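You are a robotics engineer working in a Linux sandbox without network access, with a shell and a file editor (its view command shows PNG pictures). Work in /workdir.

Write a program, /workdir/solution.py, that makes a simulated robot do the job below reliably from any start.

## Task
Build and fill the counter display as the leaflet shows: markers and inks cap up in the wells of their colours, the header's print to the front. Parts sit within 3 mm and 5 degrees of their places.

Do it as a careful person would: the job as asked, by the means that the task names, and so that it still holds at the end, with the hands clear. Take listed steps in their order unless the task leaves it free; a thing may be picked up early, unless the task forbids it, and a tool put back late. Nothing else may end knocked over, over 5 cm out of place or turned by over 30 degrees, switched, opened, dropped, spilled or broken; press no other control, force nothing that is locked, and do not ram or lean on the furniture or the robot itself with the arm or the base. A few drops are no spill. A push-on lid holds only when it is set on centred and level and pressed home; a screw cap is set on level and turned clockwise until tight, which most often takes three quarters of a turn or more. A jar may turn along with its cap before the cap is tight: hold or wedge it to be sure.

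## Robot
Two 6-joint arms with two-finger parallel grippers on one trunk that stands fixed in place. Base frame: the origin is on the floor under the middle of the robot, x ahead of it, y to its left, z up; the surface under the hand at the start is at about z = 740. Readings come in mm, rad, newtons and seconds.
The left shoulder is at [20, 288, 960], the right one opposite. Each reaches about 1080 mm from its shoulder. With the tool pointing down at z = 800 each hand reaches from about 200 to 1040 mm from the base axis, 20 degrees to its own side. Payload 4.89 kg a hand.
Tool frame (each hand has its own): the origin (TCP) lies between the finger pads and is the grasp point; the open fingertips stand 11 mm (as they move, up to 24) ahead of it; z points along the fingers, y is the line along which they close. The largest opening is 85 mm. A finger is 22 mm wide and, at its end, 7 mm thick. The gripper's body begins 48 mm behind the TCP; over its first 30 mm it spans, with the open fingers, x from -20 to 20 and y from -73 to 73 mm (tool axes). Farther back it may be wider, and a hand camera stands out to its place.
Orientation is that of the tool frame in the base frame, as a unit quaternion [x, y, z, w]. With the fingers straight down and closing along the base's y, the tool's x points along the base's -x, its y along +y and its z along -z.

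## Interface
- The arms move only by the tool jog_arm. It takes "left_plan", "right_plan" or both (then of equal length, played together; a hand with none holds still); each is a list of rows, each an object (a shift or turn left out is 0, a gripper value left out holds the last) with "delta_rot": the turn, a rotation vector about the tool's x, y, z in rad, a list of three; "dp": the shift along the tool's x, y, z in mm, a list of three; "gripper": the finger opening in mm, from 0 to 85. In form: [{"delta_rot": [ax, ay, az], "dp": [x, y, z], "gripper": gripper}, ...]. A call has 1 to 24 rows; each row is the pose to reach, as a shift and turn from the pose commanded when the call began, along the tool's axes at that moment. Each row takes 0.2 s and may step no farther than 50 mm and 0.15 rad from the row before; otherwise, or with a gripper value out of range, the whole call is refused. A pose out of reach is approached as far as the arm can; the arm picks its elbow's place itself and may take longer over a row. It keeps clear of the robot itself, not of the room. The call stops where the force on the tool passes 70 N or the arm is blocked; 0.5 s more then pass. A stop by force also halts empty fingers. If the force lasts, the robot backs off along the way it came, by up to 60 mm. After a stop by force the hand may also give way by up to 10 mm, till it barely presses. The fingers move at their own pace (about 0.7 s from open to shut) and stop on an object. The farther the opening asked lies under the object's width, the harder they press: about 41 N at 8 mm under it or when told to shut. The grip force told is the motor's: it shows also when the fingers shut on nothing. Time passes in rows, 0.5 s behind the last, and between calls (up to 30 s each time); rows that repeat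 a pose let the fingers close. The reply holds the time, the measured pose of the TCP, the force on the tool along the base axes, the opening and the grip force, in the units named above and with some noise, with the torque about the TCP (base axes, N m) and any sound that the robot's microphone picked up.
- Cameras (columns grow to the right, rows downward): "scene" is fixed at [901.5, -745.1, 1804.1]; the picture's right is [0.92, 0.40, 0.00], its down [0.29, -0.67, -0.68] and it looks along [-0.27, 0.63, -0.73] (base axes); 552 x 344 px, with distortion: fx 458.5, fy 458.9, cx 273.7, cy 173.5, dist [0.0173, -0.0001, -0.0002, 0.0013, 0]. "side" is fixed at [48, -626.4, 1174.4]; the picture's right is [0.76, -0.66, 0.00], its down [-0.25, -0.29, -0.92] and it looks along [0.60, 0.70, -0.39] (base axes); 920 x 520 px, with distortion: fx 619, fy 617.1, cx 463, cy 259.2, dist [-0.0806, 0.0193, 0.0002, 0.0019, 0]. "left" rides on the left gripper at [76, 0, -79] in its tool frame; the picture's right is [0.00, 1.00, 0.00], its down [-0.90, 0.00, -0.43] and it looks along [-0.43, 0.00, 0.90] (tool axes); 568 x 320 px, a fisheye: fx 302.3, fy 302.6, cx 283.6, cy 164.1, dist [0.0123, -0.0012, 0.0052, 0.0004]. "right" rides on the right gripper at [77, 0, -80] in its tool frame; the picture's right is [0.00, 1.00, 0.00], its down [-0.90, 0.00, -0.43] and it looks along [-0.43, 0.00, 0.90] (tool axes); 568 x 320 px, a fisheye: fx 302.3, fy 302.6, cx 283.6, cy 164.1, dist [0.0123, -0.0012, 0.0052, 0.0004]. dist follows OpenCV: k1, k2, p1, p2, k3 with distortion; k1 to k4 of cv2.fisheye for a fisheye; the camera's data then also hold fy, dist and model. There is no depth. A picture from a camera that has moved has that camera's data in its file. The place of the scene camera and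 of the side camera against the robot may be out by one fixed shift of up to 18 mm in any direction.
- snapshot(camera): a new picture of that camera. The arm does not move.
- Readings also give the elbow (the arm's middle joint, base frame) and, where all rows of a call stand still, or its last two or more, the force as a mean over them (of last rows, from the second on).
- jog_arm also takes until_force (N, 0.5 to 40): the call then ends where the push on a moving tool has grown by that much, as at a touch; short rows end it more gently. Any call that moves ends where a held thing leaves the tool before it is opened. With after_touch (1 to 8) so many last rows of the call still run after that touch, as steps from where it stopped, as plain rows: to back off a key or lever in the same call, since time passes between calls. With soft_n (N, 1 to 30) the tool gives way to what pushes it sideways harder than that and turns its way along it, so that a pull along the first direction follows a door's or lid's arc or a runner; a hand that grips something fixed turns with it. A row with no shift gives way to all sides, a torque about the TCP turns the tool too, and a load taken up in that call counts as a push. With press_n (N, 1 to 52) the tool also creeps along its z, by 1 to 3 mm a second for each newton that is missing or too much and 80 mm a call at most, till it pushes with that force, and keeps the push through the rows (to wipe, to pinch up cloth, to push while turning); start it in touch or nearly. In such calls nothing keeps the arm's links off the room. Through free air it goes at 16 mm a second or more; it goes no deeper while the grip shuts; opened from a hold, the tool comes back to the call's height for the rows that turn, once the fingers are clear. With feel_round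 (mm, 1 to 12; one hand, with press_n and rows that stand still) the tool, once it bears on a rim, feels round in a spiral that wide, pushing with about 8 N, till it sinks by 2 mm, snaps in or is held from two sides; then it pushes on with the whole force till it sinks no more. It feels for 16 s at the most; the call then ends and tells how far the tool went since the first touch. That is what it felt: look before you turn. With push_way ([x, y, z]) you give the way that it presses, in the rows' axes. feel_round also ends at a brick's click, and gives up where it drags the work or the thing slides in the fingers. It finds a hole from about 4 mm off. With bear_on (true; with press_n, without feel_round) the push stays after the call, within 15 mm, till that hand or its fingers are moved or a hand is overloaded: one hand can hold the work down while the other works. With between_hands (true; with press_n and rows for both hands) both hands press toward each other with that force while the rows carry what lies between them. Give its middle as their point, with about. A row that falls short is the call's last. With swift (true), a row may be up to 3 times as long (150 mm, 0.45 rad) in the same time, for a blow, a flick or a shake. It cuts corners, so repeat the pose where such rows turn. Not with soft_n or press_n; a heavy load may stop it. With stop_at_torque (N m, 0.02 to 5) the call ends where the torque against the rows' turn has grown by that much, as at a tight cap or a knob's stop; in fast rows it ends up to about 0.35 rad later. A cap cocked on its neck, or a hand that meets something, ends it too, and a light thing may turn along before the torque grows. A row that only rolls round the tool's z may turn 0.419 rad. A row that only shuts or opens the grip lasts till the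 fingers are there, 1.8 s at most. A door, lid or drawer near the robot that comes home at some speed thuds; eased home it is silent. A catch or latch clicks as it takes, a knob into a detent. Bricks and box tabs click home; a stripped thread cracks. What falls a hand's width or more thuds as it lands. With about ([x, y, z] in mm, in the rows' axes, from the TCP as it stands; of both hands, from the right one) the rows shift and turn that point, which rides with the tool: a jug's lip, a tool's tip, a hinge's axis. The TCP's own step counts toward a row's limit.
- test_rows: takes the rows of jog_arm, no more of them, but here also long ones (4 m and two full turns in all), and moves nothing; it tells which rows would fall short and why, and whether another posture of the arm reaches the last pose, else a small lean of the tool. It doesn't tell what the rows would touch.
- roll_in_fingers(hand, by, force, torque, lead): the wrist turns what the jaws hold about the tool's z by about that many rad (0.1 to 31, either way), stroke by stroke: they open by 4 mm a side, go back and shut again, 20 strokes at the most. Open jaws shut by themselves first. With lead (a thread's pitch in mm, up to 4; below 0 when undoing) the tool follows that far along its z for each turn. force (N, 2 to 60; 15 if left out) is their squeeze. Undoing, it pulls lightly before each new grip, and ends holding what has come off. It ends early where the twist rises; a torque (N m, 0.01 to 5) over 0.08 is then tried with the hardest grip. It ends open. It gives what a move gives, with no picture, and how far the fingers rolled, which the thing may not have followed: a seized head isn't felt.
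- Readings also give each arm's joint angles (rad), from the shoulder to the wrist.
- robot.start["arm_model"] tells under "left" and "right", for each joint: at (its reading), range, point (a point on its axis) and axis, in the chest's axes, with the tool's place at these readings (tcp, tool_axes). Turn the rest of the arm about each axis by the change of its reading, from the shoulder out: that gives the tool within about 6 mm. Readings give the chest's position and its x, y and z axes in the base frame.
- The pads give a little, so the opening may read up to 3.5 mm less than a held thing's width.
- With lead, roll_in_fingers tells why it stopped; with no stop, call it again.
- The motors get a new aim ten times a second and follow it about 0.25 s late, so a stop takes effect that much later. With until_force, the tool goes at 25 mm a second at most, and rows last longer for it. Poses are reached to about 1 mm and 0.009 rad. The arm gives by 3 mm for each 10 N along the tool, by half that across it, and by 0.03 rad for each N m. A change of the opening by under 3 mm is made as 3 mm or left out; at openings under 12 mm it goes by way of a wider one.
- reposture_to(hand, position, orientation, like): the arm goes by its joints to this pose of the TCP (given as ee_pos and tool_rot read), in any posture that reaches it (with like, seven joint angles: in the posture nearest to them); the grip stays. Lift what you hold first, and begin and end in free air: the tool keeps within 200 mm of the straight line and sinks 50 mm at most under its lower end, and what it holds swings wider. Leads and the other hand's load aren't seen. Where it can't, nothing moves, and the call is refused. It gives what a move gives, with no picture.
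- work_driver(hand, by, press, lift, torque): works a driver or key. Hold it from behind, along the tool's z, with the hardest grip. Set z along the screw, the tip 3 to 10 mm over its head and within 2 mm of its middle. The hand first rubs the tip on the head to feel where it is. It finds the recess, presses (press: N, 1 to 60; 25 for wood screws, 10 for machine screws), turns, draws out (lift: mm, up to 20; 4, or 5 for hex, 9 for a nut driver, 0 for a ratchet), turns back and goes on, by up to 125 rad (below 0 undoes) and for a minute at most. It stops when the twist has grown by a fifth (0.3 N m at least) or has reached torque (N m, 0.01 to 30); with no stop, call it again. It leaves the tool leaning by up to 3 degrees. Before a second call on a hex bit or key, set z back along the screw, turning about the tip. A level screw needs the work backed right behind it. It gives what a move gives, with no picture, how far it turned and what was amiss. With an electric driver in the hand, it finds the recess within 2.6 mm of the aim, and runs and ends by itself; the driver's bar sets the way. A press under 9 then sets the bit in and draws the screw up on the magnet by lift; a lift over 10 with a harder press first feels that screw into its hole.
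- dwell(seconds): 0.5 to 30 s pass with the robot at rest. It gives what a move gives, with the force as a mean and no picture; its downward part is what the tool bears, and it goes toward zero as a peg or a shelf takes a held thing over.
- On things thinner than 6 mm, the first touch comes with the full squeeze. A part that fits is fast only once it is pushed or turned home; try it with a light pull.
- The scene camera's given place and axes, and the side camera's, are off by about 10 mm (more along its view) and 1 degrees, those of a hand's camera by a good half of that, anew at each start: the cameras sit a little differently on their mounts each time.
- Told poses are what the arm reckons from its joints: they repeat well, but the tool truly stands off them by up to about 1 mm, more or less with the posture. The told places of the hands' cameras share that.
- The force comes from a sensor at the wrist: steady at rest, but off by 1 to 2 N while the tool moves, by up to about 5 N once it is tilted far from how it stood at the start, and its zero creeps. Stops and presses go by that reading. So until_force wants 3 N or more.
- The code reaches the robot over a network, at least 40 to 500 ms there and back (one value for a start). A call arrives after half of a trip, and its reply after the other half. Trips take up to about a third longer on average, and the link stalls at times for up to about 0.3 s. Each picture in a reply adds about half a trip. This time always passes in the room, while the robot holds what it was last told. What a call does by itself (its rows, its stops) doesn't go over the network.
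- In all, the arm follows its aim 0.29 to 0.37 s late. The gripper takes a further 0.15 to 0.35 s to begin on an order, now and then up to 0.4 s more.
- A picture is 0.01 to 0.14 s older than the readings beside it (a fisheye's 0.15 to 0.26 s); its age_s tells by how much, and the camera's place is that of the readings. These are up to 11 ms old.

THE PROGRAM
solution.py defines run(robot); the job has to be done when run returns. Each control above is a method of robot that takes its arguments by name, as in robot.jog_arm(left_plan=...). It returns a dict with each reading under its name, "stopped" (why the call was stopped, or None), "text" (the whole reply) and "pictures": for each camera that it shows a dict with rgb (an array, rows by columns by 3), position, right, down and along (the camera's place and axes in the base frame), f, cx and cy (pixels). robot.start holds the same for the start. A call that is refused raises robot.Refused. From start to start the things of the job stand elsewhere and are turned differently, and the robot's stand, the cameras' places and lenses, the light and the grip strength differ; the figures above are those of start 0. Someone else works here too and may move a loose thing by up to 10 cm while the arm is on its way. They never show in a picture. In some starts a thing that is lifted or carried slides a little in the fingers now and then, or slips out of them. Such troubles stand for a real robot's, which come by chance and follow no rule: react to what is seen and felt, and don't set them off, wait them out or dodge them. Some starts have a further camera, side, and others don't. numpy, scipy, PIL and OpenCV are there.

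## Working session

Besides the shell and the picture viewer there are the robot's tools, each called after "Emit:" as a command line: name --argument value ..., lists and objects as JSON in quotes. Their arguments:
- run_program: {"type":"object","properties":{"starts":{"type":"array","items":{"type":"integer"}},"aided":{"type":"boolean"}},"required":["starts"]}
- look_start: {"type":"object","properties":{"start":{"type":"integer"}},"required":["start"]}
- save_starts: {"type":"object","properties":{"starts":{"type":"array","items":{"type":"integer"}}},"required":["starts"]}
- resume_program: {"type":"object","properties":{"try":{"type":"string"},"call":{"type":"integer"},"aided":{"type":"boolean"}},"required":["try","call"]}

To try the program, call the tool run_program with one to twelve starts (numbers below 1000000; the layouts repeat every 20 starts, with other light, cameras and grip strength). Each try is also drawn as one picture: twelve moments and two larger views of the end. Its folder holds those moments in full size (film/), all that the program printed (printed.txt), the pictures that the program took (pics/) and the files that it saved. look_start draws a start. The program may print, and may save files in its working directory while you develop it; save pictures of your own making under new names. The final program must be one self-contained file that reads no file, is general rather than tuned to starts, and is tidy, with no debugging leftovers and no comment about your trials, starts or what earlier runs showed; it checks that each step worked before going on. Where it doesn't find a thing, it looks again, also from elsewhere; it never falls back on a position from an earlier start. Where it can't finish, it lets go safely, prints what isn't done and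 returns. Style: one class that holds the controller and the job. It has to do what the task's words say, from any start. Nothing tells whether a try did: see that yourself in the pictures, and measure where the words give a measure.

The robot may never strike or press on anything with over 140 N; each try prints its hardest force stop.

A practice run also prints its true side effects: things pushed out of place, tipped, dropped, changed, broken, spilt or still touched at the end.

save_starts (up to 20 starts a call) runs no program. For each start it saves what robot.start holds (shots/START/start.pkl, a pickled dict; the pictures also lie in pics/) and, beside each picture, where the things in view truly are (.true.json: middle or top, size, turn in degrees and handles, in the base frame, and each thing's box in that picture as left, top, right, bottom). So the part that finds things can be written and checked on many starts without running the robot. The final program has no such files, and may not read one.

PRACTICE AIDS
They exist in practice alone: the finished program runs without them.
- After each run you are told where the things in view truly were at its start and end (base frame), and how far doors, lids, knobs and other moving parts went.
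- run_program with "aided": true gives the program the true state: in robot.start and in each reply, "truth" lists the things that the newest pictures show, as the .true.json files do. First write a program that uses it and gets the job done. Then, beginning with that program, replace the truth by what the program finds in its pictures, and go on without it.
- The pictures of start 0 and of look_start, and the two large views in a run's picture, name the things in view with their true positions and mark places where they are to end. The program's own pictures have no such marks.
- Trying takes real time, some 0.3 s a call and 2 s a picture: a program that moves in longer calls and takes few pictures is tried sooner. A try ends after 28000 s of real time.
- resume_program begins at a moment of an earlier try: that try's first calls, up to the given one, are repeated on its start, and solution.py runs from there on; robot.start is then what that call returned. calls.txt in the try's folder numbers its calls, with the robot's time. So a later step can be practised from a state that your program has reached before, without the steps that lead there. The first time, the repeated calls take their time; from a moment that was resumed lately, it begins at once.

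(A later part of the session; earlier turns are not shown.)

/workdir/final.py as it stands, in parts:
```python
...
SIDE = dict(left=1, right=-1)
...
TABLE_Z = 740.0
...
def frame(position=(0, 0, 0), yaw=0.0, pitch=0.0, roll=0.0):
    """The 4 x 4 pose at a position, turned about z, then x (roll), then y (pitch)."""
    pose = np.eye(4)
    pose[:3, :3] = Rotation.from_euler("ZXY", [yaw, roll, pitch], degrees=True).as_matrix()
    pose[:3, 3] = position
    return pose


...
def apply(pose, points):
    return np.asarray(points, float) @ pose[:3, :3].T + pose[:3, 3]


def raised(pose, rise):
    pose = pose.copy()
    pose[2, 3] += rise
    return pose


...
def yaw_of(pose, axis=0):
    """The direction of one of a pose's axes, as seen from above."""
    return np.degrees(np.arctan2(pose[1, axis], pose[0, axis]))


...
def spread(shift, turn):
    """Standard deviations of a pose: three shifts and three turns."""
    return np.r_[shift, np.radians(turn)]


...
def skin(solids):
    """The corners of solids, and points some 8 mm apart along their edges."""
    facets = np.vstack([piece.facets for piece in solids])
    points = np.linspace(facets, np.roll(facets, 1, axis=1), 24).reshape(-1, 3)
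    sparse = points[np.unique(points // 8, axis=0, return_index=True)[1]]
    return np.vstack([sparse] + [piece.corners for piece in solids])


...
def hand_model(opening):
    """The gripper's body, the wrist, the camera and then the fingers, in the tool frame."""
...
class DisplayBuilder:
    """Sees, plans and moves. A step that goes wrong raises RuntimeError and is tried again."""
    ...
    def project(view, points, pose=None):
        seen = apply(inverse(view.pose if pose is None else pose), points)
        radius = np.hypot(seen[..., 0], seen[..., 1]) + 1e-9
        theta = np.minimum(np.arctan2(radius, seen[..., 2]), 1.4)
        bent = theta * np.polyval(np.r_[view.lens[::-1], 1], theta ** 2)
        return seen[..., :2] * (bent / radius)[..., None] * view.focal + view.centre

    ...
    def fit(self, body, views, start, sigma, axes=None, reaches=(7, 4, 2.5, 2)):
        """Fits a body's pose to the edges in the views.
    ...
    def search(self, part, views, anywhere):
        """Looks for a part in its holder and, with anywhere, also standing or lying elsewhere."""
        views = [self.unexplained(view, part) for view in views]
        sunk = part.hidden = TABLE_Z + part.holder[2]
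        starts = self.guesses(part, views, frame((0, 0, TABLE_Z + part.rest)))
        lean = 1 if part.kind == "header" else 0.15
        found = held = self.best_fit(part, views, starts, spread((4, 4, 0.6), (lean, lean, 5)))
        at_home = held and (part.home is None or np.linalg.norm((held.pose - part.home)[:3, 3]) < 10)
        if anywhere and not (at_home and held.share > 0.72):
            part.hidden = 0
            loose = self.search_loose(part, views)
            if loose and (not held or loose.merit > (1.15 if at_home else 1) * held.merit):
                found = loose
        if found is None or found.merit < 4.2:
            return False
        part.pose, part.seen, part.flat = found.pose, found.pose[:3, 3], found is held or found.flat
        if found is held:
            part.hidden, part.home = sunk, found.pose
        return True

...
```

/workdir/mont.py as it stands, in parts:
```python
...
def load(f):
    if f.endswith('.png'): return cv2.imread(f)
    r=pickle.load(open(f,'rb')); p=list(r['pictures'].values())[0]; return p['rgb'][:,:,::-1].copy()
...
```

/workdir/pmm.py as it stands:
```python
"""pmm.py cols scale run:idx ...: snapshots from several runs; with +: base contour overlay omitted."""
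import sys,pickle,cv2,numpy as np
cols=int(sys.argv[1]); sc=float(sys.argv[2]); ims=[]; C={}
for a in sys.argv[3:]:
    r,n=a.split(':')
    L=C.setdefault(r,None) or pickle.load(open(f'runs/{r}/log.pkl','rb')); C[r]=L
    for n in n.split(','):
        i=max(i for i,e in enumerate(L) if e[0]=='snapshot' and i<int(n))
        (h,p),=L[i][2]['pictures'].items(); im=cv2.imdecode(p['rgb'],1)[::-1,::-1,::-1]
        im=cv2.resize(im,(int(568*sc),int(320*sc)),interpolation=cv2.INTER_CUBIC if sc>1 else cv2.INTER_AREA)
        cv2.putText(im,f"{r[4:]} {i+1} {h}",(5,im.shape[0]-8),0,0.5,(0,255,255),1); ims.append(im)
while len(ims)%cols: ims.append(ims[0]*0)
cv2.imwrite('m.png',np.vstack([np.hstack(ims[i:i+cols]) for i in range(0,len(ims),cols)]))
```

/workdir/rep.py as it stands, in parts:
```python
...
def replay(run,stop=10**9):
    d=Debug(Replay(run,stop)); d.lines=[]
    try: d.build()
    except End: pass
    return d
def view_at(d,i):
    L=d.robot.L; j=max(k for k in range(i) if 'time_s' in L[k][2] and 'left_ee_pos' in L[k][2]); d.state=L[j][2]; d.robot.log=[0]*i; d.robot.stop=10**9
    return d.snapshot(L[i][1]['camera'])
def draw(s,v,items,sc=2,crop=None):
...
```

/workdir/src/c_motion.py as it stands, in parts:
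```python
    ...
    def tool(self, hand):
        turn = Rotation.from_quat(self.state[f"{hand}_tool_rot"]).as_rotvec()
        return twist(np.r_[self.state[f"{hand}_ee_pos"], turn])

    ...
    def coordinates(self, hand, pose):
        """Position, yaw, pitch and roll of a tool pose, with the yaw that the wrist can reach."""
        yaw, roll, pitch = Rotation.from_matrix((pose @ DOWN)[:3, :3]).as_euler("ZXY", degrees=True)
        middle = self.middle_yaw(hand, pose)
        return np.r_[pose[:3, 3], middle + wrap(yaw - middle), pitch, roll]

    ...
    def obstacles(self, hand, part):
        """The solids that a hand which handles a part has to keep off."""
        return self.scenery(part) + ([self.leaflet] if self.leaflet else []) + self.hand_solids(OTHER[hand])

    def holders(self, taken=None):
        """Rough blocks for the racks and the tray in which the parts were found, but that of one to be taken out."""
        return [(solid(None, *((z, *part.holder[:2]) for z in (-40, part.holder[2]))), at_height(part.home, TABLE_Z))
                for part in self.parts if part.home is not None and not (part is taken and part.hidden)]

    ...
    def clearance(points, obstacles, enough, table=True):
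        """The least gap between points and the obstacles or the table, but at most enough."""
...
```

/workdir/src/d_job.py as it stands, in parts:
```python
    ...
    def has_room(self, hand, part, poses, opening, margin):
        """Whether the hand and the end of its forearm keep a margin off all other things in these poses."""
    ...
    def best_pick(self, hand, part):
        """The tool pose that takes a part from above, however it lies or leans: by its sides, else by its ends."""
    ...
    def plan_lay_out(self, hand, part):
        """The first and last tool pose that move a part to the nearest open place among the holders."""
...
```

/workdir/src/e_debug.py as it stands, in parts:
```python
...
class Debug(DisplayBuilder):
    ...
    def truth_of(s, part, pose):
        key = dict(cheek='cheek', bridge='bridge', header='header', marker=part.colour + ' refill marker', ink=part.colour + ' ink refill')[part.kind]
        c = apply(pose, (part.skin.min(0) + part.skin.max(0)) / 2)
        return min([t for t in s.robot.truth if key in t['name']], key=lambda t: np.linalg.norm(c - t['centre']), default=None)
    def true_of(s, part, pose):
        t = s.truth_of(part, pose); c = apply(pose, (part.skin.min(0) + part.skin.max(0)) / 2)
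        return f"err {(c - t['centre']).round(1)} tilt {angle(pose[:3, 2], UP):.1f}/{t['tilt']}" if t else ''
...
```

Emit:
run_program --starts '[1031,1032,1033,1034,1035,1036,1037,1038]' --aided true

```text
start 1031: the program ran to its end; ended at 751 s after 365 calls; force stops 0; side effects: none; picture: runs/025_start1031/film.png
truly, at the start (base frame, mm): white display base middle [589.0, 18.0, 752.0], turned -86.0 degrees; teal side cheek middle [620.0, 345.0, 783.0], turned -90.0 degrees; teal side cheek middle [620.0, 255.0, 783.0], turned -90.0 degrees; printed header board middle [668.0, 300.0, 844.0], turned -90.0 degrees; teal marker bridge middle [480.0, 305.0, 759.0], turned -90.0 degrees; black refill marker middle [662.0, -290.0, 811.0], turned -90.0 degrees; blue refill marker middle [607.0, -345.0, 811.0], turned -90.0 degrees; green refill marker middle [607.0, -235.0, 811.0], turned -90.0 degrees; orange refill marker middle [662.0, -345.0, 811.0], turned -90.0 degrees; red refill marker middle [662.0, -235.0, 811.0], turned -90.0 degrees; purple refill marker middle [607.0, -290.0, 811.0], turned -90.0 degrees; black ink refill middle [481.0, -310.0, 777.0], turned -80.0 degrees; blue ink refill middle [461.0, -192.0, 777.0], turned -80.0 degrees; red ink refill middle [471.0, -251.0, 777.0], turned -80.0 degrees; ink bottle tray middle [471.0, -251.0, 746.0], turned -80.0 degrees; leaflet middle [851.0, 56.0, 873.0], turned -78.0 degrees
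truly, at the end (base frame, mm): white display base middle [589.0, 18.0, 752.0], turned -86.0 degrees; teal side cheek middle [592.0, 132.0, 785.0], turned -176.0 degrees; teal side cheek middle [606.0, -95.0, 785.0], turned 3.0 degrees; printed header board middle [668.0, 300.0, 844.0], turned -90.0 degrees; teal marker bridge middle [480.0, 305.0, 759.0], turned -90.0 degrees; black refill marker middle [662.0, -290.0, 811.0], turned -90.0 degrees; blue refill marker middle [607.0, -345.0, 811.0], turned -90.0 degrees; green refill marker middle [607.0, -235.0, 811.0], turned -90.0 degrees; orange refill marker middle [662.0, -345.0, 811.0], turned -90.0 degrees; red refill marker middle [662.0, -235.0, 811.0], turned -90.0 degrees; purple refill marker middle [607.0, -290.0, 811.0], turned -90.0 degrees; black ink refill middle [481.0, -310.0, 777.0], turned -80.0 degrees; blue ink refill middle [461.0, -192.0, 777.0], turned -80.0 degrees; red ink refill middle [471.0, -251.0, 777.0], turned -80.0 degrees; ink bottle tray middle [471.0, -251.0, 746.0], turned -80.0 degrees
DROP first cheek mid ([620.0, 255.0, 783.0], 0)
first cheek: it slipped out of the fingers
first cheek tries 3 layout standup
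DROP second cheek mid ([592.0, 132.0, 785.0], 0)
second cheek: it slipped out of the fingers
second cheek tries 3 layout standup
Not done: bridge, black marker, blue marker, green marker, orange marker, red marker, purple marker, black ink, blue ink, red ink, header

start 1032: the program ran to its end; ended at 1342 s after 3003 calls; force stops 0; side effects: none; picture: runs/025_start1032/film.png
truly, at the start (base frame, mm): white display base middle [483.0, 57.0, 752.0], turned -48.0 degrees; teal side cheek middle [570.0, 395.0, 783.0], turned -90.0 degrees; teal side cheek middle [570.0, 305.0, 783.0], turned -90.0 degrees; printed header board middle [618.0, 350.0, 844.0], turned -90.0 degrees; teal marker bridge middle [430.0, 355.0, 759.0], turned -90.0 degrees; black refill marker middle [612.0, -240.0, 811.0], turned -90.0 degrees; blue refill marker middle [557.0, -295.0, 811.0], turned -90.0 degrees; green refill marker middle [557.0, -185.0, 811.0], turned -90.0 degrees; orange refill marker middle [612.0, -295.0, 811.0], turned -90.0 degrees; red refill marker middle [612.0, -185.0, 811.0], turned -90.0 degrees; purple refill marker middle [557.0, -240.0, 811.0], turned -90.0 degrees; black ink refill middle [445.0, -274.0, 777.0], turned -97.0 degrees; blue ink refill middle [460.0, -155.0, 777.0], turned -97.0 degrees; red ink refill middle [453.0, -214.0, 777.0], turned -97.0 degrees; ink bottle tray middle [453.0, -214.0, 746.0], turned -97.0 degrees; leaflet middle [795.0, 29.0, 873.0], turned -88.0 degrees
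truly, at the end (base frame, mm): white display base middle [483.0, 57.0, 752.0], turned -48.0 degrees; teal side cheek middle [656.0, 580.0, 743.0], turned -22.0 degrees; teal side cheek middle [520.0, 343.0, 754.0], turned 71.0 degrees; printed header board middle [618.0, 350.0, 844.0], turned -90.0 degrees; teal marker bridge middle [430.0, 355.0, 759.0], turned -90.0 degrees; black refill marker middle [612.0, -240.0, 811.0], turned -90.0 degrees; blue refill marker middle [557.0, -295.0, 811.0], turned -90.0 degrees; green refill marker middle [557.0, -185.0, 811.0], turned -90.0 degrees; orange refill marker middle [612.0, -295.0, 811.0], turned -90.0 degrees; red refill marker middle [612.0, -185.0, 811.0], turned -90.0 degrees; purple refill marker middle [557.0, -240.0, 811.0], turned -90.0 degrees; black ink refill middle [445.0, -274.0, 777.0], turned -97.0 degrees; blue ink refill middle [460.0, -155.0, 777.0], turned -97.0 degrees; red ink refill middle [453.0, -214.0, 777.0], turned -97.0 degrees; ink bottle tray middle [453.0, -214.0, 746.0], turned -97.0 degrees
DROP first cheek mid ([520.0, 343.0, 754.0], 106)
first cheek: it slipped out of the fingers
first cheek: there is no room to take hold of it
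first cheek: there is no room to take hold of it
first cheek: there is no room to take hold of it
first cheek: there is no room to take hold of it
first cheek: there is no room to take hold of it
first cheek: there is no room to take hold of it
first cheek: there is no room to take hold of it
first cheek: there is no room to take hold of it
first cheek: there is no room to take hold of it
first cheek: there is no room to take hold of it
first cheek: there is no room to take hold of it
GAVE UP first cheek
second cheek: it is not where it was
DROP second cheek mid ([520.0, 343.0, 754.0], 106)
second cheek: it slipped out of the fingers
second cheek: there is no room to take hold of it
second cheek: there is no room to take hold of it
second cheek: there is no room to take hold of it
second cheek: there is no room to take hold of it
second cheek: there is no room to take hold of it
second cheek: there is no room to take hold of it
second cheek: there is no room to take hold of it
second cheek: there is no room to take hold of it
second cheek: there is no room to take hold of it
second cheek: there is no room to take hold of it
GAVE UP second cheek
Not done: first cheek, second cheek, bridge, black marker, blue marker, green marker, orange marker, red marker, purple marker, black ink, blue ink, red ink, header

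start 1033: the program ran to its end; ended at 1333 s after 2323 calls; force stops 0; side effects: none; picture: runs/025_start1033/film.png
truly, at the start (base frame, mm): white display base middle [528.0, -33.0, 752.0], turned -5.0 degrees; teal side cheek middle [620.0, 395.0, 783.0], turned -90.0 degrees; teal side cheek middle [620.0, 305.0, 783.0], turned -90.0 degrees; printed header board middle [668.0, 350.0, 844.0], turned -90.0 degrees; teal marker bridge middle [480.0, 355.0, 759.0], turned -90.0 degrees; black refill marker middle [662.0, -240.0, 811.0], turned -90.0 degrees; blue refill marker middle [607.0, -295.0, 811.0], turned -90.0 degrees; green refill marker middle [607.0, -185.0, 811.0], turned -90.0 degrees; orange refill marker middle [662.0, -295.0, 811.0], turned -90.0 degrees; red refill marker middle [662.0, -185.0, 811.0], turned -90.0 degrees; purple refill marker middle [607.0, -240.0, 811.0], turned -90.0 degrees; black ink refill middle [527.0, -328.0, 777.0], turned -75.0 degrees; blue ink refill middle [495.0, -212.0, 777.0], turned -75.0 degrees; red ink refill middle [511.0, -270.0, 777.0], turned -75.0 degrees; leaflet middle [806.0, 136.0, 873.0], turned -87.0 degrees; ink bottle tray middle [511.0, -270.0, 746.0], turned -75.0 degrees
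truly, at the end (base frame, mm): white display base middle [528.0, -33.0, 752.0], turned -5.0 degrees; teal side cheek middle [596.0, 494.0, 743.0], turned -82.0 degrees; teal side cheek middle [416.0, -13.0, 785.0], turned -95.0 degrees; printed header board middle [668.0, 350.0, 844.0], turned -90.0 degrees; teal marker bridge middle [480.0, 355.0, 759.0], turned -90.0 degrees; black refill marker middle [662.0, -240.0, 811.0], turned -90.0 degrees; blue refill marker middle [607.0, -295.0, 811.0], turned -90.0 degrees; green refill marker middle [607.0, -185.0, 811.0], turned -90.0 degrees; orange refill marker middle [662.0, -295.0, 811.0], turned -90.0 degrees; red refill marker middle [662.0, -185.0, 811.0], turned -90.0 degrees; purple refill marker middle [607.0, -240.0, 811.0], turned -90.0 degrees; black ink refill middle [527.0, -328.0, 777.0], turned -75.0 degrees; blue ink refill middle [495.0, -212.0, 777.0], turned -75.0 degrees; red ink refill middle [511.0, -270.0, 777.0], turned -75.0 degrees; ink bottle tray middle [511.0, -270.0, 746.0], turned -75.0 degrees
DROP first cheek mid ([577.0, 195.0, 765.0], 90)
first cheek: it slipped out of the fingers
first cheek tries 3 layout standup
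DROP second cheek mid ([416.0, -13.0, 785.0], 0)
second cheek: it slipped out of the fingers
second cheek: there is no room to take hold of it
second cheek: there is no room to take hold of it
second cheek: there is no room to take hold of it
second cheek: there is no room to take hold of it
second cheek: there is no room to take hold of it
second cheek: there is no room to take hold of it
second cheek: there is no room to take hold of it
second cheek: there is no room to take hold of it
second cheek: there is no room to take hold of it
second cheek: there is no room to take hold of it
second cheek: there is no room to take hold of it
GAVE UP second cheek
Not done: second cheek, bridge, black marker, blue marker, green marker, orange marker, red marker, purple marker, black ink, blue ink, red ink, header

start 1034: the program ran to its end; ended at 1867 s after 830 calls; force stops 0; side effects: none; picture: runs/025_start1034/film.png
truly, at the start (base frame, mm): white display base middle [555.0, -39.0, 752.0], turned 126.0 degrees; teal side cheek middle [570.0, 295.0, 783.0], turned -90.0 degrees; teal side cheek middle [570.0, 205.0, 783.0], turned -90.0 degrees; printed header board middle [618.0, 250.0, 844.0], turned -90.0 degrees; teal marker bridge middle [430.0, 255.0, 759.0], turned -90.0 degrees; black refill marker middle [613.0, -340.0, 811.0], turned -90.0 degrees; blue refill marker middle [558.0, -395.0, 811.0], turned -90.0 degrees; green refill marker middle [558.0, -285.0, 811.0], turned -90.0 degrees; orange refill marker middle [613.0, -395.0, 811.0], turned -90.0 degrees; red refill marker middle [613.0, -285.0, 811.0], turned -90.0 degrees; purple refill marker middle [558.0, -340.0, 811.0], turned -90.0 degrees; black ink refill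 middle [364.0, -384.0, 777.0], turned -91.0 degrees; blue ink refill middle [366.0, -264.0, 777.0], turned -91.0 degrees; red ink refill middle [365.0, -324.0, 777.0], turned -91.0 degrees; leaflet middle [855.0, -60.0, 873.0], turned -94.0 degrees; ink bottle tray middle [365.0, -324.0, 746.0], turned -91.0 degrees
truly, at the end (base frame, mm): white display base middle [555.0, -39.0, 752.0], turned 126.0 degrees; teal side cheek middle [379.0, -87.0, 743.0], turned 144.0 degrees; teal side cheek middle [526.0, 298.0, 743.0], turned 180.0 degrees; printed header board middle [618.0, 250.0, 844.0], turned -90.0 degrees; teal marker bridge middle [430.0, 255.0, 759.0], turned -90.0 degrees; black refill marker middle [613.0, -340.0, 811.0], turned -90.0 degrees; blue refill marker middle [558.0, -395.0, 811.0], turned -90.0 degrees; green refill marker middle [558.0, -285.0, 811.0], turned -90.0 degrees; orange refill marker middle [613.0, -395.0, 811.0], turned -90.0 degrees; red refill marker middle [613.0, -285.0, 811.0], turned -90.0 degrees; purple refill marker middle [558.0, -340.0, 811.0], turned -90.0 degrees; black ink refill middle [364.0, -384.0, 777.0], turned -91.0 degrees; blue ink refill middle [366.0, -264.0, 777.0], turned -91.0 degrees; red ink refill middle [365.0, -324.0, 777.0], turned -91.0 degrees; ink bottle tray middle [365.0, -324.0, 746.0], turned -91.0 degrees
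DROP first cheek mid ([570.0, 205.0, 783.0], 0)
first cheek: it slipped out of the fingers
first cheek: the fingers did not close on it
first cheek: the fingers did not close on it
first cheek: the left arm fell short (stopped in row 3 (left hand): the held thing left the tool; the commanded pose is now the measured one)
first cheek: it is not where it was
first cheek: the fingers did not close on it
GAVE UP first cheek
DROP second cheek mid ([526.0, 298.0, 743.0], 90)
second cheek: it slipped out of the fingers
second cheek: the fingers met something
second cheek: the fingers met something
second cheek: the fingers met something
second cheek: the fingers met something
second cheek: the fingers met something
second cheek: the fingers met something
second cheek: the fingers met something
second cheek: the fingers met something
second cheek: the fingers met something
second cheek: the fingers met something
second cheek: the fingers met something
GAVE UP second cheek
Not done: first cheek, second cheek, bridge, black marker, blue marker, green marker, orange marker, red marker, purple marker, black ink, blue ink, red ink, header

start 1035: the program ran to its end; ended at 1440 s after 662 calls; force stops 0; side effects: none; picture: runs/025_start1035/film.png
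truly, at the start (base frame, mm): white display base middle [500.0, 47.0, 752.0], turned 45.0 degrees; teal side cheek middle [570.0, 395.0, 783.0], turned -90.0 degrees; teal side cheek middle [570.0, 305.0, 783.0], turned -90.0 degrees; printed header board middle [618.0, 350.0, 844.0], turned -90.0 degrees; teal marker bridge middle [430.0, 355.0, 759.0], turned -90.0 degrees; black refill marker middle [613.0, -240.0, 811.0], turned -90.0 degrees; blue refill marker middle [558.0, -295.0, 811.0], turned -90.0 degrees; green refill marker middle [558.0, -185.0, 811.0], turned -90.0 degrees; orange refill marker middle [613.0, -295.0, 811.0], turned -90.0 degrees; red refill marker middle [613.0, -185.0, 811.0], turned -90.0 degrees; purple refill marker middle [558.0, -240.0, 811.0], turned -90.0 degrees; black ink refill middle [386.0, -315.0, 777.0], turned -112.0 degrees; blue ink refill middle [431.0, -204.0, 777.0], turned -112.0 degrees; red ink refill middle [409.0, -260.0, 777.0], turned -112.0 degrees; leaflet middle [804.0, 68.0, 873.0], turned -102.0 degrees; ink bottle tray middle [409.0, -260.0, 746.0], turned -112.0 degrees
truly, at the end (base frame, mm): white display base middle [499.0, 47.0, 752.0], turned 45.0 degrees; teal side cheek middle [412.0, -27.0, 785.0], turned -45.0 degrees; teal side cheek middle [364.0, 126.0, 743.0], turned -25.0 degrees; printed header board middle [618.0, 350.0, 844.0], turned -90.0 degrees; teal marker bridge middle [430.0, 355.0, 759.0], turned -90.0 degrees; black refill marker middle [613.0, -240.0, 811.0], turned -90.0 degrees; blue refill marker middle [558.0, -295.0, 811.0], turned -90.0 degrees; green refill marker middle [558.0, -185.0, 811.0], turned -90.0 degrees; orange refill marker middle [613.0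, -295.0, 811.0], turned -90.0 degrees; red refill marker middle [613.0, -185.0, 811.0], turned -90.0 degrees; purple refill marker middle [558.0, -240.0, 811.0], turned -90.0 degrees; black ink refill middle [386.0, -315.0, 777.0], turned -112.0 degrees; blue ink refill middle [431.0, -204.0, 777.0], turned -112.0 degrees; red ink refill middle [409.0, -260.0, 777.0], turned -112.0 degrees; ink bottle tray middle [409.0, -260.0, 746.0], turned -112.0 degrees
DROP first cheek mid ([570.0, 305.0, 783.0], 0)
first cheek: it slipped out of the fingers
first cheek tries 3 layout standup slid4
DROP second cheek mid ([650.0, -22.0, 743.0], 90)
second cheek: it slipped out of the fingers
second cheek: it slipped out of the fingers
GAVE UP second cheek
Not done: second cheek, bridge, black marker, blue marker, green marker, orange marker, red marker, purple marker, black ink, blue ink, red ink, header

start 1036: the program ran to its end; ended at 1489 s after 2523 calls; force stops 0; side effects: none; picture: runs/025_start1036/film.png
truly, at the start (base frame, mm): white display base middle [544.0, 8.0, 752.0], turned 75.0 degrees; teal side cheek middle [520.0, 345.0, 783.0], turned -90.0 degrees; teal side cheek middle [520.0, 255.0, 783.0], turned -90.0 degrees; printed header board middle [568.0, 300.0, 844.0], turned -90.0 degrees; teal marker bridge middle [380.0, 305.0, 759.0], turned -90.0 degrees; black refill marker middle [562.0, -290.0, 811.0], turned -90.0 degrees; blue refill marker middle [507.0, -345.0, 811.0], turned -90.0 degrees; green refill marker middle [507.0, -235.0, 811.0], turned -90.0 degrees; orange refill marker middle [562.0, -345.0, 811.0], turned -90.0 degrees; red refill marker middle [562.0, -235.0, 811.0], turned -90.0 degrees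; purple refill marker middle [507.0, -290.0, 811.0], turned -90.0 degrees; black ink refill middle [356.0, -344.0, 777.0], turned -120.0 degrees; blue ink refill middle [416.0, -240.0, 777.0], turned -120.0 degrees; red ink refill middle [386.0, -292.0, 777.0], turned -120.0 degrees; ink bottle tray middle [386.0, -292.0, 746.0], turned -120.0 degrees; leaflet middle [779.0, -42.0, 873.0], turned -94.0 degrees
truly, at the end (base frame, mm): white display base middle [544.0, 8.0, 752.0], turned 75.0 degrees; teal side cheek middle [410.0, 544.0, 743.0], turned -161.0 degrees; teal side cheek middle [296.0, 17.0, 743.0], turned 141.0 degrees; printed header board middle [568.0, 301.0, 844.0], turned -90.0 degrees; teal marker bridge middle [380.0, 305.0, 759.0], turned -90.0 degrees; black refill marker middle [562.0, -290.0, 811.0], turned -90.0 degrees; blue refill marker middle [507.0, -345.0, 811.0], turned -90.0 degrees; green refill marker middle [507.0, -235.0, 811.0], turned -90.0 degrees; orange refill marker middle [562.0, -345.0, 811.0], turned -90.0 degrees; red refill marker middle [562.0, -235.0, 811.0], turned -90.0 degrees; purple refill marker middle [507.0, -290.0, 811.0], turned -90.0 degrees; black ink refill middle [356.0, -344.0, 777.0], turned -120.0 degrees; blue ink refill middle [416.0, -240.0, 777.0], turned -120.0 degrees; red ink refill middle [386.0, -292.0, 777.0], turned -120.0 degrees; ink bottle tray middle [386.0, -292.0, 746.0], turned -120.0 degrees
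DROP first cheek mid ([636.0, 188.0, 743.0], 90)
first cheek: it slipped out of the fingers
first cheek: the fingers did not close on it
first cheek: the fingers did not close on it
first cheek: the fingers did not close on it
first cheek: it is not where it was
first cheek: it is not where it was
first cheek: it is not where it was
first cheek: it is not where it was
first cheek: the fingers did not close on it
first cheek: the fingers did not close on it
GAVE UP first cheek
DROP second cheek mid ([410.0, 544.0, 743.0], 90)
second cheek: it slipped out of the fingers
second cheek: there is no room to take hold of it
second cheek: there is no room to take hold of it
second cheek: there is no room to take hold of it
second cheek: there is no room to take hold of it
second cheek: there is no room to take hold of it
second cheek: there is no room to take hold of it
second cheek: there is no room to take hold of it
second cheek: there is no room to take hold of it
second cheek: there is no room to take hold of it
second cheek: there is no room to take hold of it
second cheek: there is no room to take hold of it
GAVE UP second cheek
Not done: first cheek, second cheek, bridge, black marker, blue marker, green marker, orange marker, red marker, purple marker, black ink, blue ink, red ink, header

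start 1037: the program ran to its end; ended at 1627 s after 769 calls; force stops 0; side effects: none; picture: runs/025_start1037/film.png
truly, at the start (base frame, mm): white display base middle [572.0, 41.0, 752.0], turned 115.0 degrees; teal side cheek middle [570.0, 395.0, 783.0], turned -90.0 degrees; teal side cheek middle [570.0, 305.0, 783.0], turned -90.0 degrees; printed header board middle [618.0, 350.0, 844.0], turned -90.0 degrees; teal marker bridge middle [430.0, 355.0, 759.0], turned -90.0 degrees; black refill marker middle [612.0, -240.0, 811.0], turned -90.0 degrees; blue refill marker middle [557.0, -295.0, 811.0], turned -90.0 degrees; green refill marker middle [557.0, -185.0, 811.0], turned -90.0 degrees; orange refill marker middle [612.0, -295.0, 811.0], turned -90.0 degrees; red refill marker middle [612.0, -185.0, 811.0], turned -90.0 degrees; purple refill marker middle [557.0, -240.0, 811.0], turned -90.0 degrees; black ink refill middle [448.0, -310.0, 777.0], turned -88.0 degrees; blue ink refill middle [444.0, -190.0, 777.0], turned -88.0 degrees; red ink refill middle [446.0, -250.0, 777.0], turned -88.0 degrees; ink bottle tray middle [446.0, -250.0, 746.0], turned -88.0 degrees; leaflet middle [829.0, -33.0, 873.0], turned -94.0 degrees
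truly, at the end (base frame, mm): white display base middle [572.0, 41.0, 752.0], turned 115.0 degrees; teal side cheek middle [611.0, -67.0, 785.0], turned 25.0 degrees; teal side cheek middle [412.0, -25.0, 743.0], turned -38.0 degrees; printed header board middle [622.0, 350.0, 844.0], turned -90.0 degrees; teal marker bridge middle [430.0, 355.0, 759.0], turned -90.0 degrees; black refill marker middle [612.0, -240.0, 811.0], turned -90.0 degrees; blue refill marker middle [557.0, -295.0, 811.0], turned -90.0 degrees; green refill marker middle [557.0, -185.0, 811.0], turned -90.0 degrees; orange refill marker middle [612.0, -295.0, 811.0], turned -90.0 degrees; red refill marker middle [612.0, -185.0, 811.0], turned -90.0 degrees; purple refill marker middle [557.0, -240.0, 811.0], turned -90.0 degrees; black ink refill middle [448.0, -310.0, 777.0], turned -88.0 degrees; blue ink refill middle [444.0, -190.0, 777.0], turned -88.0 degrees; red ink refill middle [446.0, -250.0, 777.0], turned -88.0 degrees; ink bottle tray middle [446.0, -250.0, 746.0], turned -88.0 degrees
DROP first cheek mid ([570.0, 305.0, 783.0], 0)
first cheek: it slipped out of the fingers
first cheek: the fingers did not close on it
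first cheek: it slipped out of the fingers
first cheek tries 6 layout layout layout layout layout layout standup
DROP second cheek mid ([564.0, 231.0, 756.0], 106)
second cheek: it slipped out of the fingers
second cheek: the fingers did not close on it
second cheek: the fingers met something
second cheek: the fingers met something
second cheek: the fingers met something
second cheek: it is not where it was
second cheek: the fingers met something
second cheek: the fingers did not close on it
GAVE UP second cheek
Not done: second cheek, bridge, black marker, blue marker, green marker, orange marker, red marker, purple marker, black ink, blue ink, red ink, header

start 1038: the program ran to its end; ended at 1110 s after 380 calls; force stops 0; side effects: none; picture: runs/025_start1038/film.png
truly, at the start (base frame, mm): white display base middle [452.0, 64.0, 752.0], turned -18.0 degrees; teal side cheek middle [470.0, 395.0, 783.0], turned -90.0 degrees; teal side cheek middle [470.0, 305.0, 783.0], turned -90.0 degrees; printed header board middle [518.0, 350.0, 844.0], turned -90.0 degrees; teal marker bridge middle [330.0, 355.0, 759.0], turned -90.0 degrees; black refill marker middle [512.0, -240.0, 811.0], turned -90.0 degrees; blue refill marker middle [457.0, -295.0, 811.0], turned -90.0 degrees; green refill marker middle [457.0, -185.0, 811.0], turned -90.0 degrees; orange refill marker middle [512.0, -295.0, 811.0], turned -90.0 degrees; red refill marker middle [512.0, -185.0, 811.0], turned -90.0 degrees; purple refill marker middle [457.0, -240.0, 811.0], turned -90.0 degrees; black ink refill middle [375.0, -221.0, 777.0], turned -64.0 degrees; blue ink refill middle [322.0, -113.0, 777.0], turned -64.0 degrees; red ink refill middle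 [348.0, -167.0, 777.0], turned -64.0 degrees; leaflet middle [732.0, -7.0, 873.0], turned -92.0 degrees; ink bottle tray middle [348.0, -167.0, 746.0], turned -64.0 degrees
truly, at the end (base frame, mm): white display base middle [452.0, 64.0, 752.0], turned -18.0 degrees; teal side cheek middle [512.0, 283.0, 801.0], turned -86.0 degrees; teal side cheek middle [318.0, -22.0, 743.0], turned -152.0 degrees; printed header board middle [522.0, 350.0, 844.0], turned -90.0 degrees; teal marker bridge middle [330.0, 355.0, 759.0], turned -90.0 degrees; black refill marker middle [512.0, -240.0, 811.0], turned -90.0 degrees; blue refill marker middle [457.0, -295.0, 811.0], turned -90.0 degrees; green refill marker middle [457.0, -185.0, 811.0], turned -90.0 degrees; orange refill marker middle [512.0, -295.0, 811.0], turned -90.0 degrees; red refill marker middle [512.0, -185.0, 811.0], turned -90.0 degrees; purple refill marker middle [457.0, -240.0, 811.0], turned -90.0 degrees; black ink refill middle [375.0, -221.0, 777.0], turned -64.0 degrees; blue ink refill middle [322.0, -113.0, 777.0], turned -64.0 degrees; red ink refill middle [348.0, -167.0, 777.0], turned -64.0 degrees; ink bottle tray middle [348.0, -167.0, 746.0], turned -64.0 degrees
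DROP first cheek mid ([470.0, 395.0, 783.0], 0)
first cheek: it slipped out of the fingers
first cheek: there is no room to take hold of it
first cheek: there is no room to take hold of it
first cheek: there is no room to take hold of it
first cheek: there is no room to take hold of it
first cheek: there is no room to take hold of it
first cheek: there is no room to take hold of it
first cheek: there is no room to take hold of it
first cheek: there is no room to take hold of it
first cheek: there is no room to take hold of it
first cheek: there is no room to take hold of it
first cheek: there is no room to take hold of it
GAVE UP first cheek
DROP second cheek mid ([512.0, 283.0, 801.0], 6)
second cheek: it slipped out of the fingers
second cheek: there is no room to take hold of it
second cheek: there is no room to take hold of it
second cheek: there is no room to take hold of it
second cheek: there is no room to take hold of it
second cheek: there is no room to take hold of it
second cheek: there is no room to take hold of it
second cheek: there is no room to take hold of it
second cheek: there is no room to take hold of it
second cheek: there is no room to take hold of it
second cheek: there is no room to take hold of it
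second cheek: there is no room to take hold of it
GAVE UP second cheek
Not done: first cheek, second cheek, bridge, black marker, blue marker, green marker, orange marker, red marker, purple marker, black ink, blue ink, red ink, header
```

```bash
cd /workdir && f(){ grep -v "search\|   base\|CLEAR\|plan_stand_up .* None\|measure_grip\|slide\|push" runs/025_start$1/trace.txt | sed 's/\[\([0-9]*\) [0-9]*s\] */\1 /; s/first cheek//; s/second cheek//' | cut -c1-130; }; f 1036 | sed -n 6,34p; echo ...; f 1036 | grep -A6 "DROP" | tail -7; echo; f 1033 | tail -42 | head -22
```

```text
88 DROP mid [ 513.   53. 1005.]
102 REARRANGE  err [ 1.3 -1.4  1.2] tilt 85.2/90
107 plan_lay_out left [ 334.   32.  768. -128.    0.    0.] 2
107 grasp left [637. 187. 765.  34.   0.   0.] 65 part [670. 208. 741.] [-0.83 -0.56  0.08] flat False
111 follow  1 0.86 154 err [ 0.7 -1.2  1.7] tilt 84.9/90
117 follow  1 0.72 202 err [ 1.  -0.2  1.2] tilt 86.1/90
123 follow  1 0.73 237 err [1.4 0.2 0.6] tilt 87.8/90
136 REARRANGE  err [ 2.1 -1.5  1.4] tilt 88.8/90
141 plan_lay_out left [ 329.   25.  765. -128.    0.    0.] 3
141 grasp left [646. 192. 762.  34.   0.   0.] 65 part [670. 208. 744.] [-0.83 -0.56  0.02] flat False
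145 follow  1 0.82 148 err [ 1.8 -1.1  2.1] tilt 88.6/90
153 follow  1 0.57 166 err [ 0.9 -0.   2. ] tilt 88.6/90
156 follow  1 0.56 193 err [1.9 0.5 1.3] tilt 89.7/90
169 REARRANGE  err [ 2.4 -2.5 -0.6] tilt 86.6/90
174 plan_lay_out left [ 334.   32.  768. -128.    0.    0.] 3
174 grasp left [643. 177. 762.  34.   0.   0.] 65 part [676. 199. 740.] [-0.83 -0.55  0.06] flat False
178 follow  1 0.85 158 err [ 2.1 -2.1  0.1] tilt 86.3/90
186 follow  1 0.59 171 err [ 1.1 -0.6  0.8] tilt 86.3/90
189 follow  1 0.61 202 err [ 1.5 -0.4  0.8] tilt 88.0/90
202 REARRANGE  err [ 1.9 -4.6 -6.5] tilt 97.4/90
207 plan_lay_out left [ 334.   32.  774. -128.    0.    0.] 2
207 grasp left [648. 166. 762.  37.   0.   0.] 65 part [679. 189. 742.] [-0.8  -0.59 -0.13] flat False
211 follow  1 0.58 114 err [ 1.7 -4.4 -6. ] tilt 97.4/90
216 follow  NONE 0.42 127 True err [ 1.7 -4.4 -6. ] tilt 97.4/90
227 REARRANGE  err [ 1.2 -4.5 -5.8] tilt 99.1/90
232 plan_lay_out left [ 329.   25.  775. -128.    0.    0.] 2
232 grasp left [654. 172. 762.  37.   0.   0.] 65 part [678. 189. 743.] [-0.79 -0.59 -0.16] flat False
236 follow  1 0.65 135 err [ 1.  -4.3 -5.4] tilt 99.1/90
242 follow  NONE 0.39 124 True err [ 1.  -4.3 -5.4] tilt 99.1/90
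...
455 DROP mid [ 533.  281. 1035.]
469 REARRANGE  err [ 4.   2.4 -3.8] tilt 88.8/90
483 plan_lay_out left None 7
660 plan_lay_out right None 2
668 REARRANGE  err [ 1.2 -1.4  0.1] tilt 90.0/90
682 plan_lay_out left None 7
844 plan_lay_out right None 2

221 confirm  1 0.9 188 err [ 0.8 -0.4 -0.3] tilt 0.2/0
221 confirm  2 0.71 246 err [ 1.  -0.4 17.1] tilt 1.7/0
221 DONE  3 [-0.3  0.2  0. ] [-0.057  0.171]
221 INSTALL 
223 grasp left [621. 395. 800.  -1. -10.   0.] 64 part [621. 395. 744.] [ 0. -0.  1.] flat True
226 follow  1 0.97 59 err [ 0.8 -0.5  0. ] tilt 0.0/0
228 follow  1 0.87 107 err [ 1.  -0.5 -0.1] tilt 0.0/0
230 follow  1 0.93 80 err [ 1.1 -0.5 -0.1] tilt 0.0/0
237 DROP mid [ 631.  204. 1004.]
251 REARRANGE  err [-1.9  0.9 -0.2] tilt 90.0/90
253 plan_lay_out left None 7
439 plan_lay_out right None 2
447 REARRANGE  err [ 1.3 -0.5 -0.8] tilt 84.3/90
449 plan_lay_out left None 7
626 plan_lay_out right None 2
634 REARRANGE  err [ 1.5 -0.9 -1.2] tilt 84.0/90
636 plan_lay_out left None 7
810 plan_lay_out right None 2
818 REARRANGE  err [ 1.1 -1.1 -2. ] tilt 85.7/90
820 plan_lay_out left None 6
997 plan_lay_out right None 2
1005 REARRANGE  err [ 1.1 -0.7 -0. ] tilt 83.9/90
```

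```bash
cd /workdir && python - <<'E'
import pickle,numpy as np
np.set_printoptions(suppress=True,precision=1,linewidth=160)
L=pickle.load(open('runs/025_start1033/log.pkl','rb'))
for i in range(250,256): print(i,L[i][0],L[i][2].get('text','')[:200].replace('\n',' '))
for run,a,b in (('1036',123,128),('1036',156,160),('1036',189,193)):
    L=pickle.load(open(f'runs/025_start{run}/log.pkl','rb'))
    for i in range(a-2,b):
        n,kw,r=L[i]
        if n=='jog_arm': print(i,kw['left_plan'][-1].get('gripper'),r['left_ee_pos'],r['left_opening'],r['left_finger_force'],r['left_contact_force'])
E
python pmm.py 3 0.75 025_start1036:111,117,123,153,156,189
```

```text
250 snapshot taken
251 jog_arm 
252 test_rows every row is in reach
253 test_rows right hand would fall short: row 5, 6 (row 5: joint 3 at its end (1 is at the shoulder); short by 213.0 mm and 0.035 rad; no clear posture reaches the last pose from here)
254 test_rows right hand would fall short: row 5, 6 (row 5: joint 3 at its end (1 is at the shoulder); short by 213.0 mm and 0.035 rad; no clear posture reaches the last pose from here)
255 test_rows right hand would fall short: row 5, 6 (row 5: joint 3 at its end (1 is at the shoulder); short by 220.0 mm and 0.035 rad; no clear posture reaches the last pose from here)
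121 None [638.9, 186.7, 772.1] 65.1 0.1 [-0.7, 0.2, -0.1]
123 16.10381435967014 [638.8, 186.2, 772.1] 15.9 0.0 [-0.5, 0.8, 0.1]
124 16.10381435967014 [638.8, 186.2, 772.1] 15.9 0.1 [-0.6, 0.5, 0.1]
125 None [639.7, 187.4, 1032.6] 15.9 0.0 [0.0, 0.4, -0.1]
127 None [639.8, 187.4, 1061.7] 15.9 0.0 [0.0, 0.4, 0.2]
154 None [647.3, 193.0, 768.7] 65.1 0.1 [-0.6, -0.6, 0.3]
156 16.160314254588116 [645.7, 193.8, 770.4] 16.6 1.1 [-1.9, 1.6, 17.1]
157 16.160314254588116 [645.7, 193.8, 770.4] 16.6 0.7 [-1.8, 1.9, 17.3]
158 None [646.0, 194.0, 1032.6] 16.3 0.0 [-0.7, 0.9, 0.4]
187 None [644.7, 178.9, 769.2] 65.1 0.0 [-0.7, -0.2, 1.3]
189 16.178214770795137 [642.9, 179.1, 770.4] 15.9 0.9 [-0.1, 1.0, 15.4]
190 16.178214770795137 [642.9, 179.1, 770.4] 15.9 0.4 [-0.1, 1.2, 15.3]
191 None [642.7, 180.7, 1032.8] 15.9 0.0 [-0.4, -0.1, 0.3]
```

View /workdir/m.png

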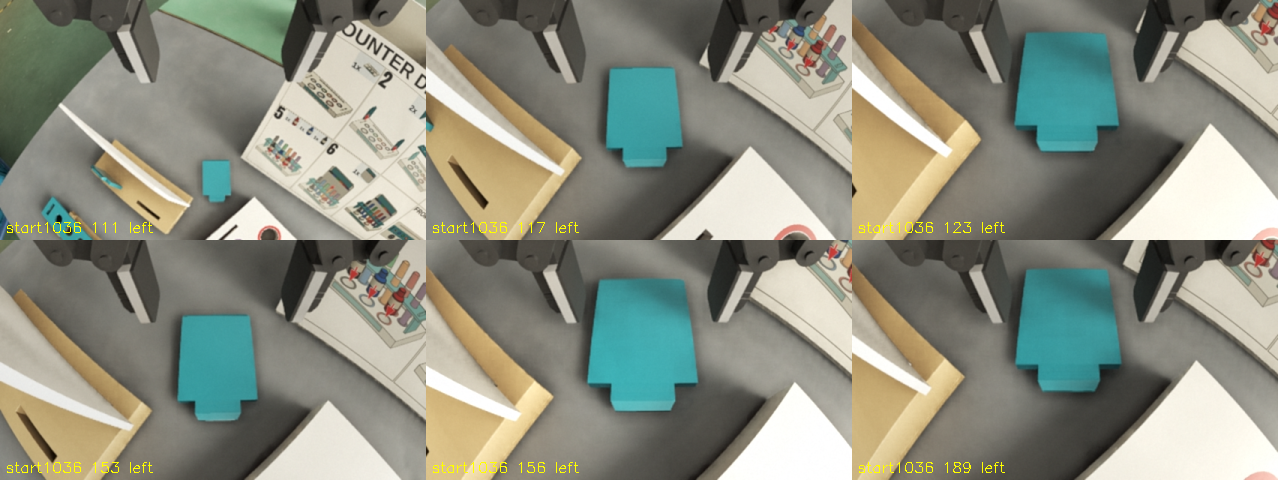

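```bash
cd /workdir && cat > t1.py <<'E'
from rep import *
import sys
d=replay('025_start1033',251)
p=d.parts[1]; print(p.pose, p.flat)
d.state=dict(d.state)
d.reachable=lambda hand,pose: np.linalg.norm(pose[:2,3]-(20,288*SIDE[hand]))<850
for hand in ('right',): d.state[f'{hand}_ee_pos']=[380,430*SIDE[hand],1080]
pick=d.best_pick('left',p); print(d.coordinates('left',pick.pose),pick.opening)
n=[0]
def hr(hand,part,poses,opening,margin):
    body = skin(hand_model(opening))[::2]
    n[0]+=1
    if n[0]<4:
        for pose in poses: print(n[0],d.coordinates(hand,pose),apply(pose,body)[:,2].min(),d.clearance(apply(pose,body),d.obstacles(hand,part)+d.holders(),50,False))
    return DisplayBuilder.has_room(d,hand,part,poses,opening,margin)
d.has_room=hr
print(d.plan_lay_out('left',p),n)
E
python t1.py 2>&1 | tail -22 &
cat > t2.py <<'E'
from rep import *
d=replay('025_start1036',102)
p=d.parts[0]; print([l for l in d.lines if 'search_loose' in l][-14:])
tr=d.truth_of(p,p.pose); print(tr)
V=list(d.wide_views)+[view_at(d,116),view_at(d,122)]
st=raised(p.lying[0],TABLE_Z); c=np.array(tr['centre']); ims=[]
pose=frame((*c[:2],0),yaw_of(p.pose,2))@frame((-39,0,0))@st; print(pose)
for v in V:
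    f=d.fit(p,[v],pose,spread((4,4,.5),(.15,.15,3)),frame(pose[:3,3])); print(f.share,f.count,d.true_of(p,f.pose))
    q=d.project(v,c); q=(np.array([568,320])-q).astype(int); r=80 if v is V[-1] or v is V[-2] else 32
    im=draw(d,v,[(p,f.pose)],sc=2 if r>40 else 5,crop=(q[0]-r,max(0,q[1]-r),q[0]+r,max(0,q[1]-r)+2*r)); ims.append(cv2.resize(im,(320,320)))
cv2.imwrite('m.png',np.hstack(ims))
E
python t2.py 2>&1 | tail -22 | cut -c1-1500; wait
```

```text
DROP first cheek mid ([636.0, 188.0, 743.0], 90)
first cheek: it slipped out of the fingers
replay ends at 102 jog_arm
['[102 142s]    search_loose first cheek 1 0.72 79 err [ 2.8 -0.6 -0.2] tilt 90.0/90', '[102 142s]    search_loose first cheek 1 0.71 78 err [ 2.8 -0.5 -0.3] tilt 89.9/90', '[102 142s]    search_loose first cheek 25 0.65 69 err [9.3 4.3 2.7] tilt 96.8/90', '[102 142s]    search_loose first cheek 1 0.7 74 err [10.8  5.1  0.5] tilt 97.1/90', '[102 142s]    search_loose first cheek 1 0.69 72 err [11.6  5.5 -1.2] tilt 97.8/90', '[102 142s]    search_loose first cheek 25 0.44 49 err [ 1.7  1.  14.7] tilt 94.5/90', '[102 142s]    search_loose first cheek 1 0.64 67 err [ 0.4 -0.9  7.8] tilt 101.1/90', '[102 142s]    search_loose first cheek 1 0.62 64 err [-0.1 -1.3  8.2] tilt 100.5/90', '[102 142s]    search_loose first cheek 25 0.46 54 err [-12.5  -7.6  23.9] tilt 90.0/90', '[102 142s]    search_loose first cheek 1 0.46 54 err [-12.3  -7.9  23.8] tilt 90.0/90', '[102 142s]    search_loose first cheek 1 0.46 54 err [-12.3  -7.8  23.7] tilt 90.0/90', '[102 142s]    search_loose first cheek 25 0.51 46 err [-30.1   3.1  34.2] tilt 91.1/90', '[102 142s]    search_loose first cheek 1 0.53 48 err [-30.5   3.   34.3] tilt 90.4/90', '[102 142s]    search_loose first cheek 1 0.56 50 err [-30.3   3.   34.2] tilt 89.9/90']
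{'name': 'teal side cheek', 'centre': [636.0, 188.0, 743.0], 'size': [50.0, 6.0, 78.0], 'yaw': -55.0, 'tilt': 90, 'foot_top_z': [740.0, 746.0]}
[[  0.56   0.    -0.83 668.38]
 [ -0.83   0.    -0.56 209.74]
 [  0.     1.     0.   743.  ]
 [  0.     0.     0.     1.  ]]
0.7647058823529411 39 err [ 0.6 -2.2 -0. ] tilt 90.0/90
0.7868852459016393 48 err [-0.1 -2.2 -0.1] tilt 90.0/90
0.7816091954022989 136 err [ 1.5  0.4 -0.3] tilt 90.0/90
0.8186046511627907 176 err [ 1.1  0.1 -0.1] tilt 90.0/90
DROP first cheek mid ([577.0, 195.0, 765.0], 90)
first cheek: it slipped out of the fingers
first cheek tries 3 layout standup
DROP second cheek mid ([416.0, -13.0, 785.0], 0)
second cheek: it slipped out of the fingers
replay ends at 251 jog_arm
[[  0.18  -0.    -0.98 632.5 ]
 [ -0.98   0.    -0.18 502.02]
 [  0.     1.    -0.   742.82]
 [  0.     0.     0.     1.  ]] True
[594.15 494.91 763.66  10.5    0.     0.  ] 65.00377063212898
1 [581.21 528.84 763.86 -63.39   0.     0.  ] 746.511325270775 29.833523801949582
1 [578.42 534.42 764.16 116.61  45.     0.  ] 743.7618729060152 34.68272321341419
1 [587.89 515.5  785.24 116.61 -45.     0.  ] 764.8391115438258 -1.7675600622516185
2 [580.24 533.2  763.86 116.61   0.     0.  ] 746.511325270775 20.688997221518434
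2 [583.03 527.62 764.16 -63.39  45.     0.  ] 743.7618729060152 -1.2359308655325094
2 [573.55 546.54 785.24 -63.39 -45.     0.  ] 764.8391115438258 38.602236771779985
3 [611.16 528.83 763.86 -64.8    0.     0.  ] 746.511325270775 32.143920823666235
3 [608.5  534.47 764.16 115.2   45.     0.  ] 743.7618729060152 43.761982810685026
3 [617.51 515.32 785.24 115.2  -45.     0.  ] 764.8391115438258 -1.9539547233673602
None [174]
```

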